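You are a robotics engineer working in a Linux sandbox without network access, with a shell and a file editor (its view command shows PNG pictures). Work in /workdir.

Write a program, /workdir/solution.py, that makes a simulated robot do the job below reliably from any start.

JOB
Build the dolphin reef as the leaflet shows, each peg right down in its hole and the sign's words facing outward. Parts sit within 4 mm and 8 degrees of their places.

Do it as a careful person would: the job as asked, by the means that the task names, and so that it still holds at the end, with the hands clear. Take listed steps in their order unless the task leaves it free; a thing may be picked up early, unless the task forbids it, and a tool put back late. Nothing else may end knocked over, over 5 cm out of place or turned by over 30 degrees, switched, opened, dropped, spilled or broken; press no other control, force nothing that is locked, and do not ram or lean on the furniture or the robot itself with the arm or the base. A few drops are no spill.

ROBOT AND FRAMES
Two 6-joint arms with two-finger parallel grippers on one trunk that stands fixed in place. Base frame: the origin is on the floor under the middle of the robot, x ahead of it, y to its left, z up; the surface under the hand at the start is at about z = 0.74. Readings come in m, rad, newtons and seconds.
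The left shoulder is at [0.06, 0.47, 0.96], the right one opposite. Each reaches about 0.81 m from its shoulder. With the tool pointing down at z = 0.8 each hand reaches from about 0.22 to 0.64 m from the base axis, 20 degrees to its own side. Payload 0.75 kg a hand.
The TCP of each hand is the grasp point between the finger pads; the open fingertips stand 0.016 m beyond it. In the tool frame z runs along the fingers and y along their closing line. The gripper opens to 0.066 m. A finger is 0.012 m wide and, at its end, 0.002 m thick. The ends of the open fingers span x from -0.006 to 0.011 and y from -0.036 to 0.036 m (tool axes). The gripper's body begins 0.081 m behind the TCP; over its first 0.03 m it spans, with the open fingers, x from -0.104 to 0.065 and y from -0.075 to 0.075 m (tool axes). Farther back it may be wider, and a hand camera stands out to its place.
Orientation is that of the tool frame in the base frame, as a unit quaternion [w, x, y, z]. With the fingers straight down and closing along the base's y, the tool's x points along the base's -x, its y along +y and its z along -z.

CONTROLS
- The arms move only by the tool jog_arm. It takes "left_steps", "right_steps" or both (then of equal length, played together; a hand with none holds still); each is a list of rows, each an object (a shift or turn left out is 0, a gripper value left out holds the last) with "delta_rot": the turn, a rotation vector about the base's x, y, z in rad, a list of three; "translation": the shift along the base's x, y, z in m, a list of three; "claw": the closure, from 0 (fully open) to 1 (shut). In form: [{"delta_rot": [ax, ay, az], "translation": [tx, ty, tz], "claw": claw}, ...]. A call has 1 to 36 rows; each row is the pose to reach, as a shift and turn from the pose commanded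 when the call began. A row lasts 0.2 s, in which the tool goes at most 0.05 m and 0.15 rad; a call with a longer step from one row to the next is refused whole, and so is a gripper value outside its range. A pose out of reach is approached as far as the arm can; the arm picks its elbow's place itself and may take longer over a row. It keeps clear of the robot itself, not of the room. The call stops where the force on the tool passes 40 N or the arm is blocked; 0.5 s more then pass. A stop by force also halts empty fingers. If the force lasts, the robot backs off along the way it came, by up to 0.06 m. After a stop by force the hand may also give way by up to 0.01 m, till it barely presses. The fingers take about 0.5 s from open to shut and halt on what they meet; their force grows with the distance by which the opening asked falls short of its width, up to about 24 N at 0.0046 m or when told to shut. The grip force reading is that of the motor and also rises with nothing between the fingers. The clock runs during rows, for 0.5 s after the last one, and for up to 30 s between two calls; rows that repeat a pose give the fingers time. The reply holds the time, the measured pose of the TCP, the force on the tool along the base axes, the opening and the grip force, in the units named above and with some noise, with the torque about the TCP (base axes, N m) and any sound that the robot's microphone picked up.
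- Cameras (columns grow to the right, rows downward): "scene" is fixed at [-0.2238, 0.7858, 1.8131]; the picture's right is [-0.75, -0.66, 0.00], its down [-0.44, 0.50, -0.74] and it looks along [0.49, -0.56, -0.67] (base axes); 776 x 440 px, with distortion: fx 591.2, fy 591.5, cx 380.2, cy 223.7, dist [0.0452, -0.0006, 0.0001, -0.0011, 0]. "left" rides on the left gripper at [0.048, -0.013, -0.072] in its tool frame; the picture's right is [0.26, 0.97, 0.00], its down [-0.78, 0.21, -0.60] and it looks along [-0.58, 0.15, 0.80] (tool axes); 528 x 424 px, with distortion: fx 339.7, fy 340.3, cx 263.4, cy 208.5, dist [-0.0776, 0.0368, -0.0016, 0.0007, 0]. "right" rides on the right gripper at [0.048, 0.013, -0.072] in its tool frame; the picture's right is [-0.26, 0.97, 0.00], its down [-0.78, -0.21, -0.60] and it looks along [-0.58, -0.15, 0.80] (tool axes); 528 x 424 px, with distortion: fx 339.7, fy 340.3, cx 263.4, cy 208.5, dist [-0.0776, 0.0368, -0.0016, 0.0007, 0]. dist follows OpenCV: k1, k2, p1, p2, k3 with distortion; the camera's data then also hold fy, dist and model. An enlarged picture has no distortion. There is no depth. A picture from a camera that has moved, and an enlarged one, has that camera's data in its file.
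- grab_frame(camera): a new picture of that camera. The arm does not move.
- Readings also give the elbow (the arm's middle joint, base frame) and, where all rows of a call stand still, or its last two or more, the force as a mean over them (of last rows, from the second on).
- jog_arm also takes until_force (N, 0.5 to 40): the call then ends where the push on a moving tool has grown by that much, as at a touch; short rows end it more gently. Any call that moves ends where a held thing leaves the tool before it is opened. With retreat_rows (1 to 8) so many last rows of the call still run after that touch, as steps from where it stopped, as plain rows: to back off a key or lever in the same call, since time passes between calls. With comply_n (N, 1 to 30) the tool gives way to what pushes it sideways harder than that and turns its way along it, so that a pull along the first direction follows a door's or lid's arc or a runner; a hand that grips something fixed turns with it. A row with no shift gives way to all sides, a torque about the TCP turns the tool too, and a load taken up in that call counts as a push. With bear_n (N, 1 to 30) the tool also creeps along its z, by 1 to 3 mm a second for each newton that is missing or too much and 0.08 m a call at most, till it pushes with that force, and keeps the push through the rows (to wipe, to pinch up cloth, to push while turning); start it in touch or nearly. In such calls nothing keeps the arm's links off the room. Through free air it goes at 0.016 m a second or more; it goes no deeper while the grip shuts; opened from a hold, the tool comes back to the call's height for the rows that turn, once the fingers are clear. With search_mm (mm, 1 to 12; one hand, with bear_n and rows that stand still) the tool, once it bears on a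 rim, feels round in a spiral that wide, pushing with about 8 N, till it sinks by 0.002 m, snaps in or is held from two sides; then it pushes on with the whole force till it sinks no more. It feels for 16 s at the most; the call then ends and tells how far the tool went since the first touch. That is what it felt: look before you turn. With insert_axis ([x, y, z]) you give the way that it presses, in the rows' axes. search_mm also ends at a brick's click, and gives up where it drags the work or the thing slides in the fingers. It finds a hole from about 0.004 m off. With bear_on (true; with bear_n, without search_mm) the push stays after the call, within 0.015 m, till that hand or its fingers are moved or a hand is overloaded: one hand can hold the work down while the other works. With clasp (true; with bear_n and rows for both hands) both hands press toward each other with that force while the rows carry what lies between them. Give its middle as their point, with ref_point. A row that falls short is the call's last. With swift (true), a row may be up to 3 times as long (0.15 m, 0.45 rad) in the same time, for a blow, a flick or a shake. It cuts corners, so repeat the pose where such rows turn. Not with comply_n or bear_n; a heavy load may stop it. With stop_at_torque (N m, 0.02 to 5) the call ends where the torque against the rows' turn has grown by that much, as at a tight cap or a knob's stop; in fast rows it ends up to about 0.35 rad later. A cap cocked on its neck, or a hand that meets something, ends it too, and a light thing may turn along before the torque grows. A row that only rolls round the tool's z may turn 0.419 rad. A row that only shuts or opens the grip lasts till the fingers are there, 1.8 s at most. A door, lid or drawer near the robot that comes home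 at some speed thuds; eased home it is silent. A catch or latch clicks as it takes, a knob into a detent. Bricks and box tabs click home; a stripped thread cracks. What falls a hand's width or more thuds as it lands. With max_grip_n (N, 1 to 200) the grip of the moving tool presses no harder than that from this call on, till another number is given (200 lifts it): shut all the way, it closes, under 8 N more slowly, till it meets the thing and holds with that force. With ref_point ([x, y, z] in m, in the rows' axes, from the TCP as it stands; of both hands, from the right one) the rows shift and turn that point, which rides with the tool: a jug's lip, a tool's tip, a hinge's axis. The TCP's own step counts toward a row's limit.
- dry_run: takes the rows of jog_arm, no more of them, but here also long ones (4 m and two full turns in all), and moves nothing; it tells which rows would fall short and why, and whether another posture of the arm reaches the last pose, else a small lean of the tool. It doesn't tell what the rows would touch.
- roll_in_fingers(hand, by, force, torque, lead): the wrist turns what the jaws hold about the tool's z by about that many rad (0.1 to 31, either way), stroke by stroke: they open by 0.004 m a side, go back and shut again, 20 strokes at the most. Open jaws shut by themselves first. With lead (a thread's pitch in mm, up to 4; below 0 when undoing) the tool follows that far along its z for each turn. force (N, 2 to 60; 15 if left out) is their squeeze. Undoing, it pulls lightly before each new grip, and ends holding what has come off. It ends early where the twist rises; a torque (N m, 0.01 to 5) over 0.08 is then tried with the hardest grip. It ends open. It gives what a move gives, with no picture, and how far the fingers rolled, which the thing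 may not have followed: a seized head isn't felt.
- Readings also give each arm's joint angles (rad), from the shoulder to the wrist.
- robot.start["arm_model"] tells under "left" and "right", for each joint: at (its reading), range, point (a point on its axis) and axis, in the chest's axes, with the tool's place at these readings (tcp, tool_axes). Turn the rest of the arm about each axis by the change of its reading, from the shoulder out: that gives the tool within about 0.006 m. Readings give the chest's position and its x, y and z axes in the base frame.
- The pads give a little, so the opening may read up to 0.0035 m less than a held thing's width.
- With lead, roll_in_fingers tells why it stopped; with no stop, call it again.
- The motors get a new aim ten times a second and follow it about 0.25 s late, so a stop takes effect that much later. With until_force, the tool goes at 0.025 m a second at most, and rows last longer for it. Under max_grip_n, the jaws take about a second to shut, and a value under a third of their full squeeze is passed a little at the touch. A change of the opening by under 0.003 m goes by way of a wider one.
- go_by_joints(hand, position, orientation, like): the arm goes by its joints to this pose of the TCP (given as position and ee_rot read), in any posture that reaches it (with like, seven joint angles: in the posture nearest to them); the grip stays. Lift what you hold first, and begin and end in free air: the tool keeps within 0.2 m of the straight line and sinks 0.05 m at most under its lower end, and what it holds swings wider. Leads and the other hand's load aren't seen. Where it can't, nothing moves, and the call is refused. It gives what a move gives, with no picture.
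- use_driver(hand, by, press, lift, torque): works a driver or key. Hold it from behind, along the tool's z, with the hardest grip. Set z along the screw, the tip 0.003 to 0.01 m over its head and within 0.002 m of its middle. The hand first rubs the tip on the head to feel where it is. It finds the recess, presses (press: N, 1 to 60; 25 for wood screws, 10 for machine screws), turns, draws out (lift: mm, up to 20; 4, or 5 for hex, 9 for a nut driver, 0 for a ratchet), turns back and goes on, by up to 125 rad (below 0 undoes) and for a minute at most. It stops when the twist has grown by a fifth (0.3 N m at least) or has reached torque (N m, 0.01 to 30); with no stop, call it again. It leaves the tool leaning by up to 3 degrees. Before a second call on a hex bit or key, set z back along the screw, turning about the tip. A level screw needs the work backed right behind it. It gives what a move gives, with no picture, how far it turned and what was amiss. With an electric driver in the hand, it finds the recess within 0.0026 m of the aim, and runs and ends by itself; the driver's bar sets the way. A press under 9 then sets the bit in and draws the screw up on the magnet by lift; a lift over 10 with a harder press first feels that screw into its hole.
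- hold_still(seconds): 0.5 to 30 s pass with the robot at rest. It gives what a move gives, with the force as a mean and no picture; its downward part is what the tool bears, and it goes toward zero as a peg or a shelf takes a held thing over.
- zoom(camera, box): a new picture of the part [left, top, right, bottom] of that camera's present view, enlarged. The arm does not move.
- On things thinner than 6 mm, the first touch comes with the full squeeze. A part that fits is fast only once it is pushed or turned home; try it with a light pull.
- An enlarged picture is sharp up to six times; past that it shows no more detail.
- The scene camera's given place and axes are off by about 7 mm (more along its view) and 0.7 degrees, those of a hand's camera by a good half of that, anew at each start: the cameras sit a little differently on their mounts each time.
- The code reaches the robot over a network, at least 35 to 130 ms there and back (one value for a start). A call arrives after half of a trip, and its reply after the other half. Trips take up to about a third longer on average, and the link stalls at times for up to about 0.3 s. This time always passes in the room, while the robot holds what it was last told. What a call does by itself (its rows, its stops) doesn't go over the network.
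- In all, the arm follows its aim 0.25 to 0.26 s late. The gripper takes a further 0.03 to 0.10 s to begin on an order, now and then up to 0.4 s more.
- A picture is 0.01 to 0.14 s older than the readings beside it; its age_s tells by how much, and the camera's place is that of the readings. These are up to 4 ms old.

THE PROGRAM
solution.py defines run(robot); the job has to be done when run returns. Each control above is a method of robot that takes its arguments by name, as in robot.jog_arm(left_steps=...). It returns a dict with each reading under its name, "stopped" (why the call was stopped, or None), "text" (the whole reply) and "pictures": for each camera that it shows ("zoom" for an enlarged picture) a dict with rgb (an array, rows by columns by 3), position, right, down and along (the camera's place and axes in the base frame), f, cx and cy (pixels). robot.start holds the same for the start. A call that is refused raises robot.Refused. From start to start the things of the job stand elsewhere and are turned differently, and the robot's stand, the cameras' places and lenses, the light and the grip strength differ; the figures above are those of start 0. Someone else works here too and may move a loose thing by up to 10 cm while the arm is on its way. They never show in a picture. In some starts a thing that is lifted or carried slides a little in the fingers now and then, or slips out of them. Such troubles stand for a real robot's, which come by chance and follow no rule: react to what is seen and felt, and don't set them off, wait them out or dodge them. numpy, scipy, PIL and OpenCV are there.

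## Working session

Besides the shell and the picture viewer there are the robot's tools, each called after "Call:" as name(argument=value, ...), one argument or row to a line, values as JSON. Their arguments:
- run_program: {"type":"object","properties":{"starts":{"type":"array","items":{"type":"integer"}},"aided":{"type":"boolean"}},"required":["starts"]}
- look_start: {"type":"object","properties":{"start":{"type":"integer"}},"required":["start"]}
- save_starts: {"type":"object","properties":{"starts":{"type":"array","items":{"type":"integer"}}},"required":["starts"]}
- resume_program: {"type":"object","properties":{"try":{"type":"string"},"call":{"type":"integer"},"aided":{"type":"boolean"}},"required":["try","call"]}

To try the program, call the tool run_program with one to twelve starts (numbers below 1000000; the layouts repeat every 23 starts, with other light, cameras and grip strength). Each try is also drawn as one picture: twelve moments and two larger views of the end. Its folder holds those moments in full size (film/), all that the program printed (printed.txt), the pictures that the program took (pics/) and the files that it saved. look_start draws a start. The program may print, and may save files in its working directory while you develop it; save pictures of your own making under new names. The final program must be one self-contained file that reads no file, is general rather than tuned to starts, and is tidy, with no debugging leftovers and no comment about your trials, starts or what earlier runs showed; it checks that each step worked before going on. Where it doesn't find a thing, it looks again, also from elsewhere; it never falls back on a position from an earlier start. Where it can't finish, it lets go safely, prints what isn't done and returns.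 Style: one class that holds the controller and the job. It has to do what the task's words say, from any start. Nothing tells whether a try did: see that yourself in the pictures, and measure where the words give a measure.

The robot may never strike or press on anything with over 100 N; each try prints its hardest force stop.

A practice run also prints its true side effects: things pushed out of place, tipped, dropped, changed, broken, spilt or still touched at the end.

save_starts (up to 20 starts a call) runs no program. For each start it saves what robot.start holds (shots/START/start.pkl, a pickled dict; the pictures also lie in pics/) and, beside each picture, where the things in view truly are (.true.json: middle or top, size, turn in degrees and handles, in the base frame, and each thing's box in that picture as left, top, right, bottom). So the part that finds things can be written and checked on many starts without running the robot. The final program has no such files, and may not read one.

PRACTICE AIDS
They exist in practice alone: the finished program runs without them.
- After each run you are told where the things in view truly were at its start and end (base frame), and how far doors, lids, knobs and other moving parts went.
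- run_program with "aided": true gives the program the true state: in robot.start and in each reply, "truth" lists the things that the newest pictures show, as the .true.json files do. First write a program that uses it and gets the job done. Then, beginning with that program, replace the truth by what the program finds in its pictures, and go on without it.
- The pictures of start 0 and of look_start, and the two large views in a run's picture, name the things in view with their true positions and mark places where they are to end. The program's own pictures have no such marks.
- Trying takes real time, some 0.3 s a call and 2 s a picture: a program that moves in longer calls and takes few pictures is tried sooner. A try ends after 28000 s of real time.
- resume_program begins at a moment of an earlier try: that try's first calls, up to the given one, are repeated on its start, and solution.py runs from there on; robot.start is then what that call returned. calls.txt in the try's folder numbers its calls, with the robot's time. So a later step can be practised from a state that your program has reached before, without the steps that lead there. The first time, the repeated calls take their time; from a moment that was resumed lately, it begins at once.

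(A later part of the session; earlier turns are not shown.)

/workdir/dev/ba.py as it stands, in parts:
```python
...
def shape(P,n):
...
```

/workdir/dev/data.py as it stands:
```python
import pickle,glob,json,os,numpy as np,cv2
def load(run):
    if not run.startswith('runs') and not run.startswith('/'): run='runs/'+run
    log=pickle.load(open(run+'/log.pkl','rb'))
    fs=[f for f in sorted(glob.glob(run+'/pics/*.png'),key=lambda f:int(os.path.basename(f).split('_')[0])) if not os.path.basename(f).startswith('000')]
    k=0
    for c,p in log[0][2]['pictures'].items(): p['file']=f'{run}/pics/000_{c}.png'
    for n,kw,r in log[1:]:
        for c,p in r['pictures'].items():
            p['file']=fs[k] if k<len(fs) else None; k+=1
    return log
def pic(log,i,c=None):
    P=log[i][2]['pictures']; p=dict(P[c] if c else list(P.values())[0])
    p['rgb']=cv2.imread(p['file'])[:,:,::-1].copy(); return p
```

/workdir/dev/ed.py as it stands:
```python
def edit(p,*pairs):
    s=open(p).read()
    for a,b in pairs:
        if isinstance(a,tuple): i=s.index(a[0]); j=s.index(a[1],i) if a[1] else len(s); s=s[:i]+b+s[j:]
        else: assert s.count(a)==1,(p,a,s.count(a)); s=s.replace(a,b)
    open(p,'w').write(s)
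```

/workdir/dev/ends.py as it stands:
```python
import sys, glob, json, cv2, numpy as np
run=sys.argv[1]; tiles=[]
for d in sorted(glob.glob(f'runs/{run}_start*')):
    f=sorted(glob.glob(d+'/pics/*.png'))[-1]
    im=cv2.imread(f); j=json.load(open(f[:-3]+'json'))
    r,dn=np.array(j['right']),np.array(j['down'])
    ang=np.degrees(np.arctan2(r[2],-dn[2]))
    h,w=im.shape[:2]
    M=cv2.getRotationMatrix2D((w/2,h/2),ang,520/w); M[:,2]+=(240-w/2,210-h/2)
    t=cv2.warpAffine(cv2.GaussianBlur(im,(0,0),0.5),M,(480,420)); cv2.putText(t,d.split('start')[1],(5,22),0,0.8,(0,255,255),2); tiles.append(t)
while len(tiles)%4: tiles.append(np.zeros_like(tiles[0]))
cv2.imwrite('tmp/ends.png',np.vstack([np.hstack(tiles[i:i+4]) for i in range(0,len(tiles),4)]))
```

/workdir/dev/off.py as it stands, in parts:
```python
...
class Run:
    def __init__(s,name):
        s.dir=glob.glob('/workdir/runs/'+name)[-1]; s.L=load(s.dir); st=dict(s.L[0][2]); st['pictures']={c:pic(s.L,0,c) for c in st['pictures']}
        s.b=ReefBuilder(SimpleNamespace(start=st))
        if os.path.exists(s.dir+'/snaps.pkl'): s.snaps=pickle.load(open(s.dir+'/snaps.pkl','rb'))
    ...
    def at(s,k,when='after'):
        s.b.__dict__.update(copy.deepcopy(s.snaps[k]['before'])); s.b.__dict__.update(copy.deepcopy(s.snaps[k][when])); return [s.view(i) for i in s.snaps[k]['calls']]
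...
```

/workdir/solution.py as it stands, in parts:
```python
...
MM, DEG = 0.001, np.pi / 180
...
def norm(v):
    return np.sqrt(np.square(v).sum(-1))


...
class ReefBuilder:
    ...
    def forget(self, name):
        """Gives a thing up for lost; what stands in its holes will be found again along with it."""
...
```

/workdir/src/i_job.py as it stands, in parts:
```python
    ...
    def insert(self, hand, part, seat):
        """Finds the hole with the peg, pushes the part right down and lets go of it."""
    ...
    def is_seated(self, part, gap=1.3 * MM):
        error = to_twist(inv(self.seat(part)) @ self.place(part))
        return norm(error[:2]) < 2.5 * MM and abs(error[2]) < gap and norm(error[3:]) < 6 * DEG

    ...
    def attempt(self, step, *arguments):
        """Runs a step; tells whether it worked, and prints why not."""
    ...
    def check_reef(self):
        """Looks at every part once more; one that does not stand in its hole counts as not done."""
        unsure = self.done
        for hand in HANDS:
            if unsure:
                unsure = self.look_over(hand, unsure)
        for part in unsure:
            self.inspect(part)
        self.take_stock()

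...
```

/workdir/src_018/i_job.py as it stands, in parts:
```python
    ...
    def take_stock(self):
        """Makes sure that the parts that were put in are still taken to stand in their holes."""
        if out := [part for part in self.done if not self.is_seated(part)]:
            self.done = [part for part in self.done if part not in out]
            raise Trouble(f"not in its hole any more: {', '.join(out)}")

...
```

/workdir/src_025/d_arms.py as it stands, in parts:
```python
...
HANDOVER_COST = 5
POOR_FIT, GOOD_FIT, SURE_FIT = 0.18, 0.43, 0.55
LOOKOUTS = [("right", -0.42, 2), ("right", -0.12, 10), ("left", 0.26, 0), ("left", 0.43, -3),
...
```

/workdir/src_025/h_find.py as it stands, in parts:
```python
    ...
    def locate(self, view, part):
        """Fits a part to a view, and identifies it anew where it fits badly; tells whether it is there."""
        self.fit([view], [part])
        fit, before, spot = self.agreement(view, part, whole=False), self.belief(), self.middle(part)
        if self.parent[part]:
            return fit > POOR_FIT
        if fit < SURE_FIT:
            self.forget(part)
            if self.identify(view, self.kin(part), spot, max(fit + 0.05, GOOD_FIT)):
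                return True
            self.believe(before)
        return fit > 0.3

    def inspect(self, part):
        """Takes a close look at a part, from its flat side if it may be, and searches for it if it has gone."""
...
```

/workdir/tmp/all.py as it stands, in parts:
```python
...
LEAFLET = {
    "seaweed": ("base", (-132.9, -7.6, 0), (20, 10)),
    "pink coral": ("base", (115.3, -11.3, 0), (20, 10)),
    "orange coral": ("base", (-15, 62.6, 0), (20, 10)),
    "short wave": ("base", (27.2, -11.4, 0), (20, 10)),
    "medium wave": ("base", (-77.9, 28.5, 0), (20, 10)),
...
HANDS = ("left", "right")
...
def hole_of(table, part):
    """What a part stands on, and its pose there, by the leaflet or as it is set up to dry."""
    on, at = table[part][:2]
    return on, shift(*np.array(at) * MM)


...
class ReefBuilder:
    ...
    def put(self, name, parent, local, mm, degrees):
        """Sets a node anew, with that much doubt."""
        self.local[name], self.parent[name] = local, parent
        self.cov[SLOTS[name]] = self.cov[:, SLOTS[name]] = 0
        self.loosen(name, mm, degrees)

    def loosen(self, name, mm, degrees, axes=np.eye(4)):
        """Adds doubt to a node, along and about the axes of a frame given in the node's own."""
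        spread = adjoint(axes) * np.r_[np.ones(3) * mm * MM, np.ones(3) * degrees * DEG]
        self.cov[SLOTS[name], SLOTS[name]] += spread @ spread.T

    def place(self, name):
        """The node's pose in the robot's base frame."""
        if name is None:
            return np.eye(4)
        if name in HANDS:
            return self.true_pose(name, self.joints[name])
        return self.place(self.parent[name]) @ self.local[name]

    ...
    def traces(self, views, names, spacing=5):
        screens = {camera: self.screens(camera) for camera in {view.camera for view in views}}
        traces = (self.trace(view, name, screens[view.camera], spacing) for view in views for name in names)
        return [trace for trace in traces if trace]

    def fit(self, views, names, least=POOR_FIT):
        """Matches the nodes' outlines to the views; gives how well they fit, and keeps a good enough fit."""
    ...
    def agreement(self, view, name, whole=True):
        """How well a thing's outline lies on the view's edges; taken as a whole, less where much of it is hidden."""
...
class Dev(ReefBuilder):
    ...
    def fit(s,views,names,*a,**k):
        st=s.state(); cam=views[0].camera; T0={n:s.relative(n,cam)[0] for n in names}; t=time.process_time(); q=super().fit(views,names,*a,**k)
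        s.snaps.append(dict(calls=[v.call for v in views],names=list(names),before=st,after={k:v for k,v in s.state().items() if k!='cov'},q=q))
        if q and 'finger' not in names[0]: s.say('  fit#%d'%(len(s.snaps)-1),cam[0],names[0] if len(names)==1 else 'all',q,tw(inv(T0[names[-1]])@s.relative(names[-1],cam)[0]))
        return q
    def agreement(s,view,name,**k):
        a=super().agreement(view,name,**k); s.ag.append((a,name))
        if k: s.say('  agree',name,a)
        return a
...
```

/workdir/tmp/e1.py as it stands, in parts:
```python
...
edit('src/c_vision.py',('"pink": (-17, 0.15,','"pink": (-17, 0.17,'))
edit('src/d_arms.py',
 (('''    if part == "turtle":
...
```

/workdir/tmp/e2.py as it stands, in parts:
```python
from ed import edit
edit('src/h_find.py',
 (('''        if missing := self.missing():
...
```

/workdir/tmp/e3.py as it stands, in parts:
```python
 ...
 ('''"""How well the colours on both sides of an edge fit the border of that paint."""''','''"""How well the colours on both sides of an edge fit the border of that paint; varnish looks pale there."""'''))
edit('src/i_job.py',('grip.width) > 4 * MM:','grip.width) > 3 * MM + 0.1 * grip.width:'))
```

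View /workdir/tmp/m.png

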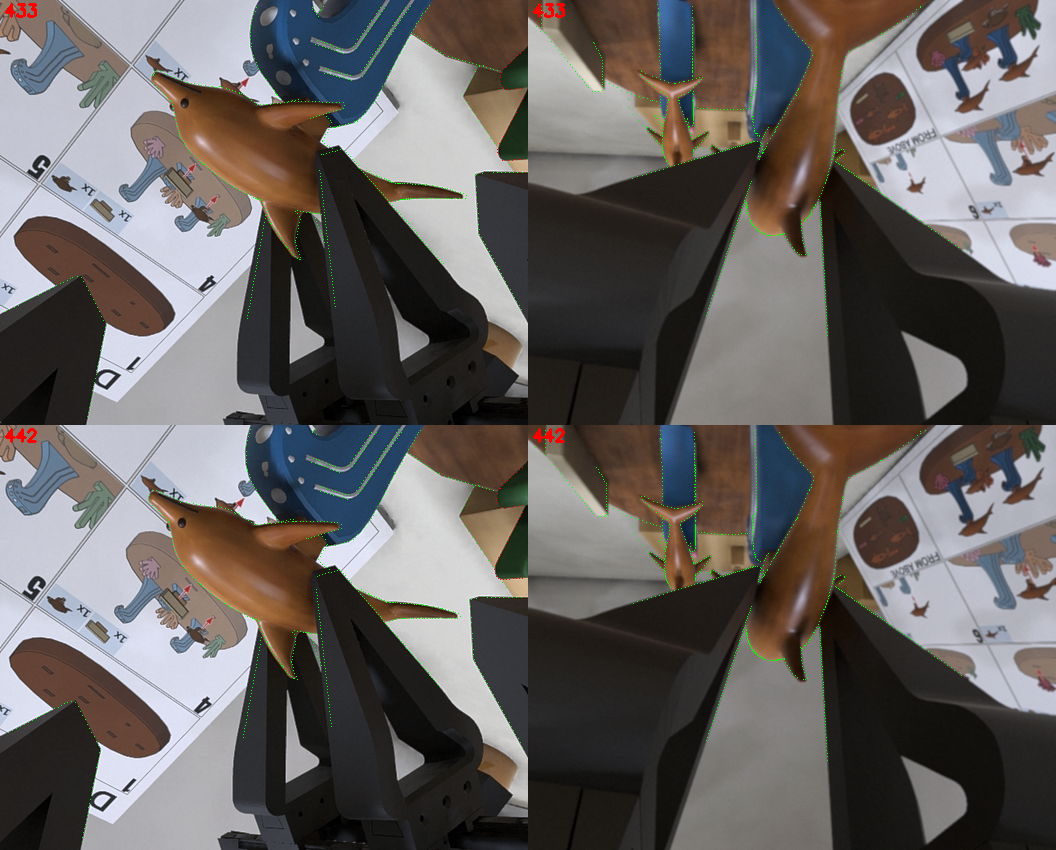

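```bash
cd /workdir && cat > dev/absent.py <<'E'
from off import *
res={}
for d in sorted(sum((glob.glob('/workdir/runs/'+a) for a in sys.argv[1:]),[])):
    R=Run(os.path.basename(d)); b=R.b; S=R.snaps; cnt={}
    for k,s in enumerate(S):
        if len(s['names'])<4 or 'spot' in s or k%2 or 'base' not in s['before']['local'] or 'turtle' not in s['before']['local']: continue
        if R.L[s['calls'][0]][1]['camera']=='scene': continue
        par=s['before']['parent']['turtle']
        if par in HANDS or cnt.get(par,0)>=8: continue
        v,=R.at(k); b.bench=b.place('base')
        if not par: b.put('turtle',*hole_of(LEAFLET,'turtle'),0.2,0.5)
        b.loosen('turtle',(1,1,0.3),(0.5,0.5,2))
        t=b.traces([v],['turtle'])
        if not t or t[0].share<0.6: continue
        b.fit([v],['turtle']); res.setdefault(par,[]).append(b.agreement(v,'turtle',whole=False)); cnt[par]=cnt.get(par,0)+1
np.set_printoptions(precision=3)
for p,r in res.items(): print(p,len(r),np.percentile(r,[0,2,10,50,90,98,100]))
E
./py dev/absent.py '027_*' '025_*' '024_*'
```

```text
Traceback (most recent call last):
  File "/workdir/dev/absent.py", line 10, in <module>
    v,=R.at(k); b.bench=b.place('base')
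    ^^
ValueError: too many values to unpack (expected 1)
```

```bash
cd /workdir && sed -i "s/if len(s\['names'\])<4 or/if len(s['calls'])>1 or len(s['names'])<4 or/" dev/absent.py && timeout 560 ./py dev/absent.py '027_*' '025_*' '024_*'
```

```text
None 175 [0.024 0.034 0.044 0.071 0.112 0.136 0.179]
base 103 [0.197 0.208 0.236 0.329 0.423 0.488 0.62 ]
```

```bash
cd /workdir && cat > tmp/e.py <<'E'
import sys; sys.path.insert(0,'/workdir/dev')
from ed import edit
edit('src/i_job.py',
 ("norm(error[:2]) < 2.5 * MM and abs(error[2]) < gap","norm(error[:2]) < 4 * MM and abs(error[2]) < gap"),
 ("""        for part in unsure:
            self.inspect(part)
""","""        for part in unsure:
            self.attempt(self.inspect, part)
"""))
edit('src/h_find.py',
 ("""        if self.parent[part]:
            return fit > POOR_FIT
""","""        if self.parent[part]:
            # The turtle's colour is close to the base's, so its outline is faint there.
            return fit > (FAINT_FIT if part == "turtle" else POOR_FIT)
"""))
edit('src/d_arms.py',("POOR_FIT, GOOD_FIT, SURE_FIT = 0.18, 0.43, 0.55","FAINT_FIT, POOR_FIT, GOOD_FIT, SURE_FIT = 0.15, 0.18, 0.43, 0.55"))
E
./py tmp/e.py && grep -n "is_seated" src/*.py | cut -c1-170 && ./mk && ./py dev/lint.py; awk 'length>120' solution.py; md5sum solution.py; cp -r src src_028
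```

```text
src/i_job.py:240:        return self.is_seated(part, 2.5 * MM)
src/i_job.py:262:    def is_seated(self, part, gap=1.3 * MM):
src/i_job.py:288:        if self.fit(self.peg_views(hand, part), [part]) < POOR_FIT or not self.is_seated(part):
src/i_job.py:326:        if out := [part for part in self.done if part not in self.local or not self.is_seated(part)]:
src/i_job.py:337:        if self.parent[part] in HANDS or not self.is_seated(part):
src/i_job.py:351:                if self.fit([view], [part]) > POOR_FIT and self.is_seated(part):
2077 solution.py
nodoc __init__
8e77cee3ecb630784e044e6cb0ce2476  solution.py
```

```bash
cd /workdir && cat > tmp/e.py <<'E'
import sys; sys.path.insert(0,'/workdir/dev')
from ed import edit
edit('src/i_job.py',
 ("""    def is_seated(self, part, gap=1.3 * MM):
""","""    def is_seated(self, part, gap=1.3 * MM):
        if part not in self.local or LEAFLET[part][0] not in self.local:
            return False
"""),
 ("if part not in self.local or not self.is_seated(part)]","if not self.is_seated(part)]"),
 ("        unsure = self.done\n","        unsure = [part for part in self.done if part in self.local]\n"))
E
./py tmp/e.py && cat > dev/lost.py <<'E'
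from off import *
R=Run('027_start242'); b=R.b; R.at(len(R.snaps)-1); b.bench=b.place('base'); b.done=list(LEAFLET); b.robot.Refused=KeyboardInterrupt
b.forget('base'); print(b.attempt(b.check_reef),b.done)
E
./py dev/lost.py; ./mk && ./py dev/lint.py; awk 'length>120' solution.py; md5sum solution.py; cp src/*.py src_028/
```

```text
Trouble: not in its hole any more: seaweed, pink coral, orange coral, short wave, medium wave, tall wave, sign, turtle, small dolphin, medium dolphin, large dolphin.
False []
2079 solution.py
nodoc __init__
d7bf66ad18d71eade596801b9ebe38a0  solution.py
```

Call:
run_program(
  starts=[248,249,250,251,252,265,266,267,268,269,270,276],
)

```text
start 248: the program ran to its end; ended at 968 s after 550 calls; force stops 0; side effects: none; picture: runs/028_start248/film.png
truly, at the start (base frame, m): orange coral middle [0.439, 0.28, 0.779], turned -85.0 degrees; pink coral middle [0.448, 0.18, 0.774], turned -85.0 degrees; green seaweed middle [0.686, 0.169, 0.781], turned -155.0 degrees; tall wave middle [0.728, 0.293, 0.749], turned -74.0 degrees; medium wave middle [0.434, 0.403, 0.792], turned 111.0 degrees; short wave middle [0.639, 0.41, 0.775], turned 73.0 degrees; pegged turtle middle [0.458, -0.566, 0.759], turned 131.0 degrees; title sign middle [0.501, -0.324, 0.766], turned -85.0 degrees; large leaping dolphin middle [0.68, -0.355, 0.804], turned -85.0 degrees; medium leaping dolphin middle [0.591, -0.314, 0.802], turned -85.0 degrees; small leaping dolphin middle [0.603, -0.443, 0.798], turned -85.0 degrees; reef base middle [0.548, -0.058, 0.761], turned -90.0 degrees; drying board middle [0.528, 0.238, 0.75], turned -85.0 degrees
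truly, at the end (base frame, m): orange coral middle [0.611, -0.043, 0.801], turned 90.0 degrees; pink coral middle [0.537, -0.172, 0.796], turned 90.0 degrees; green seaweed middle [0.541, 0.075, 0.81], turned 90.0 degrees; tall wave middle [0.604, -0.123, 0.838], turned -90.0 degrees; medium wave middle [0.577, 0.02, 0.822], turned -91.0 degrees; short wave middle [0.537, -0.085, 0.804], turned -89.0 degrees; pegged turtle middle [0.499, 0.006, 0.788], turned -90.0 degrees; title sign middle [0.479, -0.095, 0.788], turned -90.0 degrees; large leaping dolphin middle [0.604, -0.113, 0.923], turned -90.0 degrees; medium leaping dolphin middle [0.577, 0.028, 0.888], turned -91.0 degrees; small leaping dolphin middle [0.536, -0.079, 0.85], turned -86.0 degrees; hammer snout middle [0.459, 0.485, 0.747], turned -84.0 degrees; hinge pin middle [0.578, 0.494, 0.761], turned -90.0 degrees; hinge pin middle [0.578, 0.538, 0.761], turned -90.0 degrees; hinge pin middle [0.578, 0.582, 0.761], turned -90.0 degrees; drying board middle [0.593, -0.371, 0.764], turned -84.0 degrees
Trouble: the right arm was stopped: stopped in row 17 (right hand): the held thing left the tool; the commanded pose is now the measured one.
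The dolphin reef is built.

start 249: the program ran to its end; ended at 915 s after 491 calls; force stops 0; side effects: none; picture: runs/028_start249/film.png
truly, at the start (base frame, m): orange coral middle [0.432, 0.341, 0.779], turned -89.0 degrees; pink coral middle [0.434, 0.241, 0.774], turned -89.0 degrees; green seaweed middle [0.718, 0.281, 0.781], turned -124.0 degrees; tall wave middle [0.36, 0.316, 0.809], turned 106.0 degrees; medium wave middle [0.726, 0.317, 0.749], turned 62.0 degrees; short wave middle [0.401, -0.102, 0.775], turned 43.0 degrees; pegged turtle middle [0.285, -0.229, 0.759], turned -72.0 degrees; title sign middle [0.501, -0.251, 0.766], turned -108.0 degrees; large leaping dolphin middle [0.653, -0.351, 0.804], turned -108.0 degrees; medium leaping dolphin middle [0.587, -0.277, 0.802], turned -108.0 degrees; small leaping dolphin middle [0.547, -0.401, 0.798], turned -108.0 degrees; reef base middle [0.548, -0.008, 0.761], turned -90.0 degrees; drying board middle [0.518, 0.294, 0.75], turned -89.0 degrees
truly, at the end (base frame, m): orange coral middle [0.611, 0.007, 0.801], turned 90.0 degrees; pink coral middle [0.537, -0.122, 0.796], turned 90.0 degrees; green seaweed middle [0.541, 0.125, 0.81], turned -90.0 degrees; tall wave middle [0.604, -0.073, 0.838], turned -90.0 degrees; medium wave middle [0.577, 0.07, 0.822], turned -91.0 degrees; short wave middle [0.537, -0.035, 0.804], turned -90.0 degrees; pegged turtle middle [0.499, 0.056, 0.788], turned -90.0 degrees; title sign middle [0.479, -0.045, 0.788], turned -90.0 degrees; large leaping dolphin middle [0.605, -0.063, 0.923], turned -92.0 degrees; medium leaping dolphin middle [0.577, 0.078, 0.888], turned -90.0 degrees; small leaping dolphin middle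 [0.537, -0.028, 0.85], turned -90.0 degrees; hammer snout middle [0.459, 0.535, 0.747], turned -84.0 degrees; side fin middle [0.459, 0.617, 0.748], turned -90.0 degrees; hinge pin middle [0.578, 0.544, 0.761], turned -90.0 degrees; hinge pin middle [0.578, 0.588, 0.761], turned -90.0 degrees; drying board middle [0.566, -0.332, 0.764], turned -108.0 degrees
Trouble: the left hand has no good hold of the seaweed.
The dolphin reef is built.

start 250: the program ran to its end; ended at 1070 s after 566 calls; force stops 0; side effects: none; picture: runs/028_start250/film.png
truly, at the start (base frame, m): orange coral middle [0.457, 0.285, 0.779], turned -89.0 degrees; pink coral middle [0.458, 0.185, 0.774], turned -89.0 degrees; green seaweed middle [0.642, 0.409, 0.781], turned -146.0 degrees; tall wave middle [0.745, 0.356, 0.809], turned -101.0 degrees; medium wave middle [0.733, 0.23, 0.792], turned 10.0 degrees; short wave middle [0.363, 0.347, 0.775], turned -56.0 degrees; pegged turtle middle [0.412, -0.41, 0.755], turned 134.0 degrees; title sign middle [0.483, -0.302, 0.766], turned -93.0 degrees; large leaping dolphin middle [0.655, -0.36, 0.804], turned -93.0 degrees; medium leaping dolphin middle [0.573, -0.305, 0.802], turned -93.0 degrees; small leaping dolphin middle [0.565, -0.435, 0.798], turned -93.0 degrees; reef base middle [0.548, -0.058, 0.761], turned -90.0 degrees
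truly, at the end (base frame, m): orange coral middle [0.611, -0.043, 0.801], turned 90.0 degrees; pink coral middle [0.537, -0.173, 0.796], turned -90.0 degrees; green seaweed middle [0.541, 0.075, 0.81], turned 90.0 degrees; tall wave middle [0.604, -0.123, 0.838], turned -89.0 degrees; medium wave middle [0.577, 0.02, 0.822], turned -91.0 degrees; short wave middle [0.537, -0.085, 0.804], turned -90.0 degrees; pegged turtle middle [0.499, 0.006, 0.788], turned -90.0 degrees; title sign middle [0.479, -0.095, 0.788], turned -90.0 degrees; large leaping dolphin middle [0.603, -0.113, 0.923], turned -85.0 degrees; small leaping dolphin middle [0.537, -0.078, 0.85], turned -91.0 degrees; hammer snout middle [0.459, 0.484, 0.747], turned -84.0 degrees; side fin middle [0.459, 0.567, 0.748], turned -90.0 degrees; hinge pin middle [0.578, 0.494, 0.761], turned -90.0 degrees; hinge pin middle [0.578, 0.538, 0.761], turned -90.0 degrees; drying board middle [0.567, -0.363, 0.764], turned -94.0 degrees; side fin middle [0.464, 0.652, 0.748], turned -90.0 degrees
Trouble: the right arm was stopped: stopped in row 10 (right hand): the held thing left the tool; the commanded pose is now the measured one.
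The dolphin reef is built.

start 251: the program ran to its end; ended at 837 s after 475 calls; force stops 0; side effects: none; picture: runs/028_start251/film.png
truly, at the start (base frame, m): orange coral middle [0.448, 0.278, 0.779], turned -87.0 degrees; pink coral middle [0.453, 0.178, 0.774], turned -87.0 degrees; green seaweed middle [0.547, 0.401, 0.781], turned 157.0 degrees; tall wave middle [0.695, 0.307, 0.809], turned 73.0 degrees; short wave middle [0.689, 0.144, 0.76], turned 94.0 degrees; pegged turtle middle [0.33, -0.08, 0.759], turned 19.0 degrees; title sign middle [0.474, -0.336, 0.766], turned -89.0 degrees; large leaping dolphin middle [0.65, -0.379, 0.804], turned -89.0 degrees; medium leaping dolphin middle [0.564, -0.332, 0.802], turned -89.0 degrees; small leaping dolphin middle [0.567, -0.461, 0.798], turned -89.0 degrees; reef base middle [0.548, -0.058, 0.761], turned -90.0 degrees; drying board middle [0.536, 0.232, 0.75], turned -87.0 degrees
truly, at the end (base frame, m): orange coral middle [0.611, -0.043, 0.801], turned -90.0 degrees; pink coral middle [0.537, -0.173, 0.796], turned -90.0 degrees; green seaweed middle [0.541, 0.075, 0.81], turned 90.0 degrees; tall wave middle [0.604, -0.123, 0.838], turned -91.0 degrees; medium wave middle [0.577, 0.02, 0.822], turned -89.0 degrees; short wave middle [0.537, -0.085, 0.804], turned -90.0 degrees; pegged turtle middle [0.499, 0.006, 0.788], turned -90.0 degrees; title sign middle [0.479, -0.095, 0.788], turned -90.0 degrees; large leaping dolphin middle [0.604, -0.113, 0.923], turned -91.0 degrees; medium leaping dolphin middle [0.577, 0.028, 0.888], turned -90.0 degrees; small leaping dolphin middle [0.537, -0.078, 0.85], turned -90.0 degrees; hammer snout middle [0.459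, 0.484, 0.747], turned -84.0 degrees; side fin middle [0.459, 0.567, 0.748], turned -90.0 degrees; hinge pin middle [0.578, 0.494, 0.761], turned -90.0 degrees; hinge pin middle [0.578, 0.538, 0.761], turned -90.0 degrees; drying board middle [0.56, -0.391, 0.764], turned -89.0 degrees
The dolphin reef is built.

start 252: the program ran to its end; ended at 892 s after 501 calls; force stops 0; side effects: none; picture: runs/028_start252/film.png
truly, at the start (base frame, m): orange coral middle [0.463, 0.364, 0.779], turned -91.0 degrees; pink coral middle [0.462, 0.264, 0.774], turned -91.0 degrees; green seaweed middle [0.716, 0.282, 0.781], turned -89.0 degrees; tall wave middle [0.279, 0.397, 0.809], turned 71.0 degrees; medium wave middle [0.383, 0.096, 0.792], turned -119.0 degrees; short wave middle [0.735, 0.351, 0.775], turned -129.0 degrees; pegged turtle middle [0.351, -0.131, 0.759], turned 106.0 degrees; title sign middle [0.501, -0.328, 0.766], turned -76.0 degrees; large leaping dolphin middle [0.683, -0.332, 0.804], turned -76.0 degrees; medium leaping dolphin middle [0.588, -0.304, 0.802], turned -76.0 degrees; small leaping dolphin middle [0.62, -0.43, 0.798], turned -76.0 degrees; drying board middle [0.547, 0.313, 0.75], turned -91.0 degrees; reef base middle [0.548, -0.008, 0.761], turned -90.0 degrees; hammer snout middle [0.459, 0.535, 0.747], turned -84.0 degrees; drying board middle [0.598, -0.363, 0.764], turned -76.0 degrees
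truly, at the end (base frame, m): orange coral middle [0.611, 0.007, 0.801], turned 90.0 degrees; pink coral middle [0.537, -0.122, 0.796], turned 90.0 degrees; green seaweed middle [0.541, 0.125, 0.81], turned -90.0 degrees; tall wave middle [0.604, -0.073, 0.838], turned -90.0 degrees; medium wave middle [0.577, 0.07, 0.822], turned -90.0 degrees; short wave middle [0.537, -0.035, 0.804], turned -90.0 degrees; pegged turtle middle [0.499, 0.056, 0.788], turned -90.0 degrees; title sign middle [0.479, -0.045, 0.788], turned -90.0 degrees; large leaping dolphin middle [0.604, -0.063, 0.923], turned -90.0 degrees; medium leaping dolphin middle [0.577, 0.078, 0.888], turned -90.0 degrees; small leaping dolphin middle [0.537, -0.028, 0.85], turned -90.0 degrees; hammer snout middle [0.459, 0.535, 0.747], turned -84.0 degrees; side fin middle [0.459, 0.617, 0.748], turned -90.0 degrees; hinge pin middle [0.578, 0.544, 0.761], turned -90.0 degrees; hinge pin middle [0.578, 0.588, 0.761], turned -90.0 degrees; drying board middle [0.547, 0.313, 0.75], turned -90.0 degrees
The dolphin reef is built.

start 265: the program ran to its end; ended at 914 s after 482 calls; force stops 0; side effects: none; picture: runs/028_start265/film.png
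truly, at the start (base frame, m): orange coral middle [0.443, 0.279, 0.779], turned -86.0 degrees; pink coral middle [0.45, 0.179, 0.774], turned -86.0 degrees; green seaweed middle [0.507, 0.412, 0.781], turned 76.0 degrees; tall wave middle [0.409, 0.411, 0.809], turned -37.0 degrees; medium wave middle [0.702, 0.33, 0.792], turned 101.0 degrees; short wave middle [0.677, 0.156, 0.775], turned -72.0 degrees; pegged turtle middle [0.478, -0.504, 0.759], turned 112.0 degrees; title sign middle [0.525, -0.371, 0.766], turned -83.0 degrees; large leaping dolphin middle [0.705, -0.399, 0.804], turned -83.0 degrees; medium leaping dolphin middle [0.615, -0.359, 0.802], turned -83.0 degrees; small leaping dolphin middle [0.629, -0.488, 0.798], turned -83.0 degrees; reef base middle [0.548, -0.058, 0.761], turned -90.0 degrees; drying board middle [0.532, 0.236, 0.75], turned -86.0 degrees
truly, at the end (base frame, m): orange coral middle [0.611, -0.043, 0.801], turned 91.0 degrees; pink coral middle [0.537, -0.173, 0.796], turned -90.0 degrees; green seaweed middle [0.541, 0.075, 0.81], turned -90.0 degrees; tall wave middle [0.604, -0.123, 0.838], turned -90.0 degrees; medium wave middle [0.577, 0.02, 0.822], turned -90.0 degrees; short wave middle [0.537, -0.085, 0.804], turned -90.0 degrees; pegged turtle middle [0.499, 0.005, 0.788], turned -89.0 degrees; title sign middle [0.479, -0.095, 0.788], turned -90.0 degrees; large leaping dolphin middle [0.604, -0.113, 0.923], turned -90.0 degrees; medium leaping dolphin middle [0.577, 0.028, 0.888], turned -91.0 degrees; small leaping dolphin middle [0.538, -0.078, 0.85], turned -90.0 degrees; hammer snout middle [0.459, 0.484, 0.747], turned -84.0 degrees; side fin middle [0.459, 0.567, 0.748], turned -90.0 degrees; hinge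 pin middle [0.578, 0.494, 0.761], turned -90.0 degrees; hinge pin middle [0.578, 0.538, 0.761], turned -90.0 degrees; hinge pin middle [0.578, 0.582, 0.761], turned -90.0 degrees
The dolphin reef is built.

start 266: the program ran to its end; ended at 896 s after 468 calls; force stops 0; side effects: none; picture: runs/028_start266/film.png
truly, at the start (base frame, m): orange coral middle [0.437, 0.333, 0.779], turned -87.0 degrees; pink coral middle [0.442, 0.232, 0.774], turned -87.0 degrees; green seaweed middle [0.686, 0.24, 0.781], turned 157.0 degrees; tall wave middle [0.578, 0.459, 0.809], turned -48.0 degrees; medium wave middle [0.45, 0.446, 0.792], turned 148.0 degrees; short wave middle [0.391, 0.125, 0.775], turned -104.0 degrees; pegged turtle middle [0.278, -0.021, 0.759], turned 70.0 degrees; title sign middle [0.415, -0.346, 0.766], turned -62.0 degrees; large leaping dolphin middle [0.592, -0.305, 0.804], turned -62.0 degrees; medium leaping dolphin middle [0.494, -0.302, 0.802], turned -62.0 degrees; small leaping dolphin middle [0.555, -0.416, 0.798], turned -62.0 degrees; reef base middle [0.548, -0.008, 0.761], turned -90.0 degrees; drying board middle [0.524, 0.287, 0.75], turned -87.0 degrees; drying board middle [0.518, -0.357, 0.764], turned -62.0 degrees
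truly, at the end (base frame, m): orange coral middle [0.611, 0.007, 0.801], turned 89.0 degrees; pink coral middle [0.537, -0.124, 0.796], turned -90.0 degrees; green seaweed middle [0.541, 0.125, 0.81], turned 89.0 degrees; tall wave middle [0.604, -0.073, 0.838], turned -90.0 degrees; medium wave middle [0.577, 0.07, 0.822], turned -90.0 degrees; short wave middle [0.537, -0.035, 0.804], turned -90.0 degrees; pegged turtle middle [0.499, 0.055, 0.788], turned -91.0 degrees; title sign middle [0.479, -0.045, 0.788], turned -90.0 degrees; large leaping dolphin middle [0.604, -0.063, 0.923], turned -90.0 degrees; medium leaping dolphin middle [0.577, 0.078, 0.888], turned -90.0 degrees; small leaping dolphin middle [0.537, -0.028, 0.85], turned -90.0 degrees; hammer snout middle [0.459, 0.534, 0.747], turned -84.0 degrees; drying board middle [0.52, -0.354, 0.764], turned -61.0 degrees; side fin middle [0.459, 0.617, 0.748], turned -90.0 degrees; hinge pin middle [0.578, 0.544, 0.761], turned -90.0 degrees; hinge pin middle [0.578, 0.588, 0.761], turned -90.0 degrees
Trouble: there is no room for the left arm.
The dolphin reef is built.

start 267: the program ran to its end; ended at 1053 s after 588 calls; force stops 0; side effects: none; picture: runs/028_start267/film.png
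truly, at the start (base frame, m): orange coral middle [0.454, 0.3, 0.779], turned -90.0 degrees; pink coral middle [0.454, 0.2, 0.774], turned -90.0 degrees; green seaweed middle [0.531, 0.427, 0.781], turned 5.0 degrees; tall wave middle [0.449, 0.403, 0.809], turned -11.0 degrees; medium wave middle [0.714, 0.299, 0.792], turned 152.0 degrees; short wave middle [0.395, 0.184, 0.775], turned 65.0 degrees; pegged turtle middle [0.311, -0.542, 0.755], turned -114.0 degrees; title sign middle [0.316, -0.356, 0.766], turned -71.0 degrees; large leaping dolphin middle [0.497, -0.346, 0.804], turned -71.0 degrees; medium leaping dolphin middle [0.401, -0.325, 0.802], turned -71.0 degrees; small leaping dolphin middle [0.442, -0.448, 0.798], turned -71.0 degrees; reef base middle [0.548, -0.058, 0.761], turned -90.0 degrees; drying board middle [0.539, 0.25, 0.75], turned -90.0 degrees; drying board middle [0.415, -0.384, 0.764], turned -71.0 degrees
truly, at the end (base frame, m): orange coral middle [0.611, -0.043, 0.801], turned 91.0 degrees; pink coral middle [0.536, -0.173, 0.796], turned -90.0 degrees; green seaweed middle [0.541, 0.074, 0.81], turned 90.0 degrees; tall wave middle [0.603, -0.123, 0.838], turned -89.0 degrees; medium wave middle [0.577, 0.02, 0.822], turned -90.0 degrees; short wave middle [0.536, -0.085, 0.804], turned -90.0 degrees; pegged turtle middle [0.499, 0.006, 0.788], turned -94.0 degrees; title sign middle [0.479, -0.095, 0.788], turned -90.0 degrees; large leaping dolphin middle [0.603, -0.113, 0.923], turned -90.0 degrees; medium leaping dolphin middle [0.577, 0.028, 0.888], turned -91.0 degrees; small leaping dolphin middle [0.537, -0.079, 0.85], turned -91.0 degrees; drying board middle [0.416, -0.384, 0.764], turned -71.0 degrees; hammer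 snout middle [0.459, 0.484, 0.747], turned -84.0 degrees; side fin middle [0.459, 0.567, 0.748], turned -90.0 degrees; side fin middle [0.464, 0.652, 0.748], turned -90.0 degrees; small back fin middle [0.632, 0.52, 0.772], turned -90.0 degrees
The dolphin reef is built.

start 268: the program ran to its end; ended at 1898 s after 1019 calls; force stops 0; side effects: none; picture: runs/028_start268/film.png
truly, at the start (base frame, m): orange coral middle [0.447, 0.304, 0.779], turned -88.0 degrees; pink coral middle [0.451, 0.204, 0.774], turned -88.0 degrees; green seaweed middle [0.563, 0.134, 0.781], turned -162.0 degrees; tall wave middle [0.316, 0.215, 0.762], turned 173.0 degrees; medium wave middle [0.607, 0.422, 0.792], turned -171.0 degrees; short wave middle [0.294, 0.034, 0.775], turned -26.0 degrees; pegged turtle middle [0.388, -0.046, 0.759], turned -81.0 degrees; title sign middle [0.41, -0.3, 0.766], turned -117.0 degrees; large leaping dolphin middle [0.544, -0.423, 0.804], turned -117.0 degrees; medium leaping dolphin middle [0.491, -0.34, 0.802], turned -117.0 degrees; small leaping dolphin middle [0.431, -0.455, 0.798], turned -117.0 degrees; drying board middle [0.459, -0.391, 0.764], turned -117.0 degrees; reef base middle [0.548, -0.058, 0.761], turned -90.0 degrees; drying board middle [0.534, 0.257, 0.75], turned -88.0 degrees
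truly, at the end (base frame, m): orange coral middle [0.611, -0.043, 0.801], turned -90.0 degrees; pink coral middle [0.537, -0.173, 0.796], turned -90.0 degrees; green seaweed middle [0.541, 0.075, 0.81], turned 90.0 degrees; tall wave middle [0.604, -0.123, 0.838], turned -90.0 degrees; medium wave middle [0.577, 0.02, 0.822], turned -90.0 degrees; short wave middle [0.537, -0.085, 0.804], turned -90.0 degrees; pegged turtle middle [0.499, 0.006, 0.788], turned -90.0 degrees; title sign middle [0.479, -0.095, 0.788], turned -90.0 degrees; large leaping dolphin middle [0.604, -0.112, 0.923], turned -90.0 degrees; medium leaping dolphin middle [0.577, 0.028, 0.888], turned -90.0 degrees; small leaping dolphin middle [0.537, -0.078, 0.85], turned -91.0 degrees; drying board middle [0.462, -0.394, 0.764], turned -119.0 degrees; hammer snout middle [0.459, 0.485, 0.747], turned -84.0 degrees; side fin middle [0.459, 0.567, 0.748], turned -90.0 degrees; hinge pin middle [0.578, 0.582, 0.761], turned -90.0 degrees; side fin middle [0.464, 0.652, 0.748], turned -90.0 degrees
Trouble: the right arm was stopped: stopped in row 8 (right hand): the held thing left the tool; the commanded pose is now the measured one.
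Trouble: cannot find the medium dolphin.
Trouble: cannot find the medium dolphin.
Trouble: cannot find the medium dolphin.
The dolphin reef is built.

start 269: the program ran to its end; ended at 1182 s after 613 calls; force stops 0; side effects: none; picture: runs/028_start269/film.png
truly, at the start (base frame, m): orange coral middle [0.441, 0.279, 0.779], turned -89.0 degrees; pink coral middle [0.443, 0.178, 0.774], turned -89.0 degrees; green seaweed middle [0.329, 0.078, 0.781], turned 31.0 degrees; tall wave middle [0.241, 0.142, 0.809], turned -61.0 degrees; medium wave middle [0.676, 0.308, 0.792], turned 84.0 degrees; short wave middle [0.523, 0.407, 0.775], turned -118.0 degrees; pegged turtle middle [0.27, -0.361, 0.759], turned 22.0 degrees; title sign middle [0.499, -0.344, 0.766], turned -85.0 degrees; large leaping dolphin middle [0.678, -0.375, 0.804], turned -85.0 degrees; medium leaping dolphin middle [0.589, -0.333, 0.802], turned -85.0 degrees; small leaping dolphin middle [0.601, -0.463, 0.798], turned -85.0 degrees; drying board middle [0.527, 0.231, 0.75], turned -89.0 degrees; reef base middle [0.548, -0.058, 0.761], turned -90.0 degrees; drying board middle [0.59, -0.394, 0.764], turned -85.0 degrees
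truly, at the end (base frame, m): orange coral middle [0.611, -0.043, 0.801], turned 90.0 degrees; pink coral middle [0.537, -0.173, 0.796], turned 90.0 degrees; green seaweed middle [0.541, 0.075, 0.81], turned 90.0 degrees; tall wave middle [0.604, -0.123, 0.838], turned -90.0 degrees; medium wave middle [0.577, 0.02, 0.822], turned -89.0 degrees; short wave middle [0.537, -0.085, 0.804], turned -90.0 degrees; pegged turtle middle [0.499, 0.006, 0.788], turned -94.0 degrees; title sign middle [0.479, -0.095, 0.788], turned -90.0 degrees; large leaping dolphin middle [0.605, -0.113, 0.923], turned -90.0 degrees; medium leaping dolphin middle [0.577, 0.028, 0.888], turned -90.0 degrees; small leaping dolphin middle [0.537, -0.079, 0.85], turned -91.0 degrees; hammer snout middle [0.459, 0.484, 0.747], turned -84.0 degrees; side fin middle [0.459, 0.567, 0.748], turned -90.0 degrees; hinge pin middle [0.578, 0.494, 0.761], turned -90.0 degrees; hinge pin middle [0.578, 0.538, 0.761], turned -90.0 degrees; hinge pin middle [0.578, 0.582, 0.761], turned -90.0 degrees
Trouble: the right arm cannot reach that far.
Trouble: the right arm was stopped: stopped in row 6 (right hand): the held thing left the tool; the commanded pose is now the measured one.
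Trouble: the right hand has no good hold of the large dolphin.
The dolphin reef is built.

start 270: the program ran to its end; ended at 835 s after 466 calls; force stops 0; side effects: none; picture: runs/028_start270/film.png
truly, at the start (base frame, m): orange coral middle [0.441, 0.277, 0.779], turned -90.0 degrees; pink coral middle [0.441, 0.176, 0.774], turned -90.0 degrees; green seaweed middle [0.728, 0.384, 0.781], turned -9.0 degrees; tall wave middle [0.332, 0.135, 0.809], turned -21.0 degrees; medium wave middle [0.32, 0.308, 0.749], turned 84.0 degrees; short wave middle [0.699, 0.308, 0.775], turned -43.0 degrees; pegged turtle middle [0.378, -0.192, 0.759], turned 33.0 degrees; title sign middle [0.475, -0.395, 0.766], turned -72.0 degrees; large leaping dolphin middle [0.656, -0.386, 0.804], turned -72.0 degrees; medium leaping dolphin middle [0.56, -0.365, 0.802], turned -72.0 degrees; small leaping dolphin middle [0.6, -0.489, 0.798], turned -72.0 degrees; reef base middle [0.548, -0.058, 0.761], turned -90.0 degrees; drying board middle [0.526, 0.227, 0.75], turned -90.0 degrees
truly, at the end (base frame, m): orange coral middle [0.611, -0.043, 0.801], turned 90.0 degrees; pink coral middle [0.537, -0.173, 0.796], turned -90.0 degrees; green seaweed middle [0.541, 0.075, 0.81], turned -90.0 degrees; tall wave middle [0.604, -0.123, 0.838], turned -90.0 degrees; medium wave middle [0.577, 0.02, 0.822], turned -90.0 degrees; short wave middle [0.537, -0.085, 0.804], turned -90.0 degrees; pegged turtle middle [0.499, 0.006, 0.788], turned -90.0 degrees; title sign middle [0.479, -0.095, 0.788], turned -90.0 degrees; large leaping dolphin middle [0.604, -0.112, 0.923], turned -90.0 degrees; medium leaping dolphin middle [0.578, 0.029, 0.888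], turned -90.0 degrees; small leaping dolphin middle [0.537, -0.078, 0.85], turned -90.0 degrees; hammer snout middle [0.459, 0.485, 0.747], turned -84.0 degrees; side fin middle [0.459, 0.567, 0.748], turned -90.0 degrees; hinge pin middle [0.578, 0.494, 0.761], turned -90.0 degrees; hinge pin middle [0.578, 0.538, 0.761], turned -90.0 degrees; hinge pin middle [0.578, 0.582, 0.761], turned -90.0 degrees
The dolphin reef is built.

start 276: the program ran to its end; ended at 836 s after 478 calls; force stops 0; side effects: none; picture: runs/028_start276/film.png
truly, at the start (base frame, m): orange coral middle [0.449, 0.286, 0.779], turned -87.0 degrees; pink coral middle [0.454, 0.186, 0.774], turned -87.0 degrees; green seaweed middle [0.354, 0.392, 0.781], turned 110.0 degrees; tall wave middle [0.549, 0.425, 0.763], turned -5.0 degrees; medium wave middle [0.684, 0.184, 0.792], turned -84.0 degrees; short wave middle [0.687, 0.404, 0.749], turned -50.0 degrees; pegged turtle middle [0.308, -0.12, 0.759], turned -140.0 degrees; title sign middle [0.401, -0.336, 0.766], turned -96.0 degrees; large leaping dolphin middle [0.57, -0.403, 0.804], turned -96.0 degrees; medium leaping dolphin middle [0.49, -0.344, 0.802], turned -96.0 degrees; small leaping dolphin middle [0.476, -0.473, 0.798], turned -96.0 degrees; reef base middle [0.548, -0.058, 0.761], turned -90.0 degrees; drying board middle [0.479, -0.403, 0.764], turned -96.0 degrees; drying board middle [0.537, 0.241, 0.75], turned -87.0 degrees
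truly, at the end (base frame, m): orange coral middle [0.611, -0.043, 0.801], turned -90.0 degrees; pink coral middle [0.537, -0.173, 0.796], turned 90.0 degrees; green seaweed middle [0.541, 0.075, 0.81], turned -90.0 degrees; tall wave middle [0.604, -0.123, 0.838], turned -90.0 degrees; medium wave middle [0.577, 0.02, 0.822], turned -90.0 degrees; short wave middle [0.537, -0.085, 0.804], turned -90.0 degrees; pegged turtle middle [0.499, 0.006, 0.788], turned -87.0 degrees; title sign middle [0.479, -0.095, 0.788], turned -90.0 degrees; large leaping dolphin middle [0.605, -0.113, 0.923], turned -91.0 degrees; medium leaping dolphin middle [0.577, 0.028, 0.888], turned -90.0 degrees; small leaping dolphin middle [0.537, -0.078, 0.85], turned -90.0 degrees; hammer snout middle [0.459, 0.484, 0.747], turned -84.0 degrees; drying board middle [0.483, -0.4, 0.764], turned -97.0 degrees; side fin middle [0.459, 0.567, 0.748], turned -90.0 degrees; hinge pin middle [0.581, 0.498, 0.761], turned -72.0 degrees; hinge pin middle [0.58, 0.542, 0.761], turned -86.0 degrees
The dolphin reef is built.
```

```bash
cd /workdir && ./py dev/ends.py 028 && cat > tmp/v.py <<'E'
import cv2,glob,numpy as np
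im=cv2.imread('tmp/ends.png'); cv2.imwrite('tmp/ends.png',cv2.resize(im,None,fx=.75,fy=.75,interpolation=cv2.INTER_AREA))
f=sorted(glob.glob('runs/028_start250/pics/*.png'))[-4:-1]
ims=[cv2.imread(x) for x in f]; e=cv2.imread(sorted(glob.glob('runs/028_start250/film/*.png'))[-1]); h,w=e.shape[:2]
ims.append(cv2.resize(e[int(.1*h):int(.6*h),int(.3*w):int(.65*w)],(528,424),interpolation=cv2.INTER_CUBIC))
ims=[cv2.resize(i,(528,424)) for i in ims]
cv2.imwrite('tmp/m.png',np.vstack([np.hstack(ims[:2]),np.hstack(ims[2:])]))
E
./py tmp/v.py
```

```text
(no output)
```

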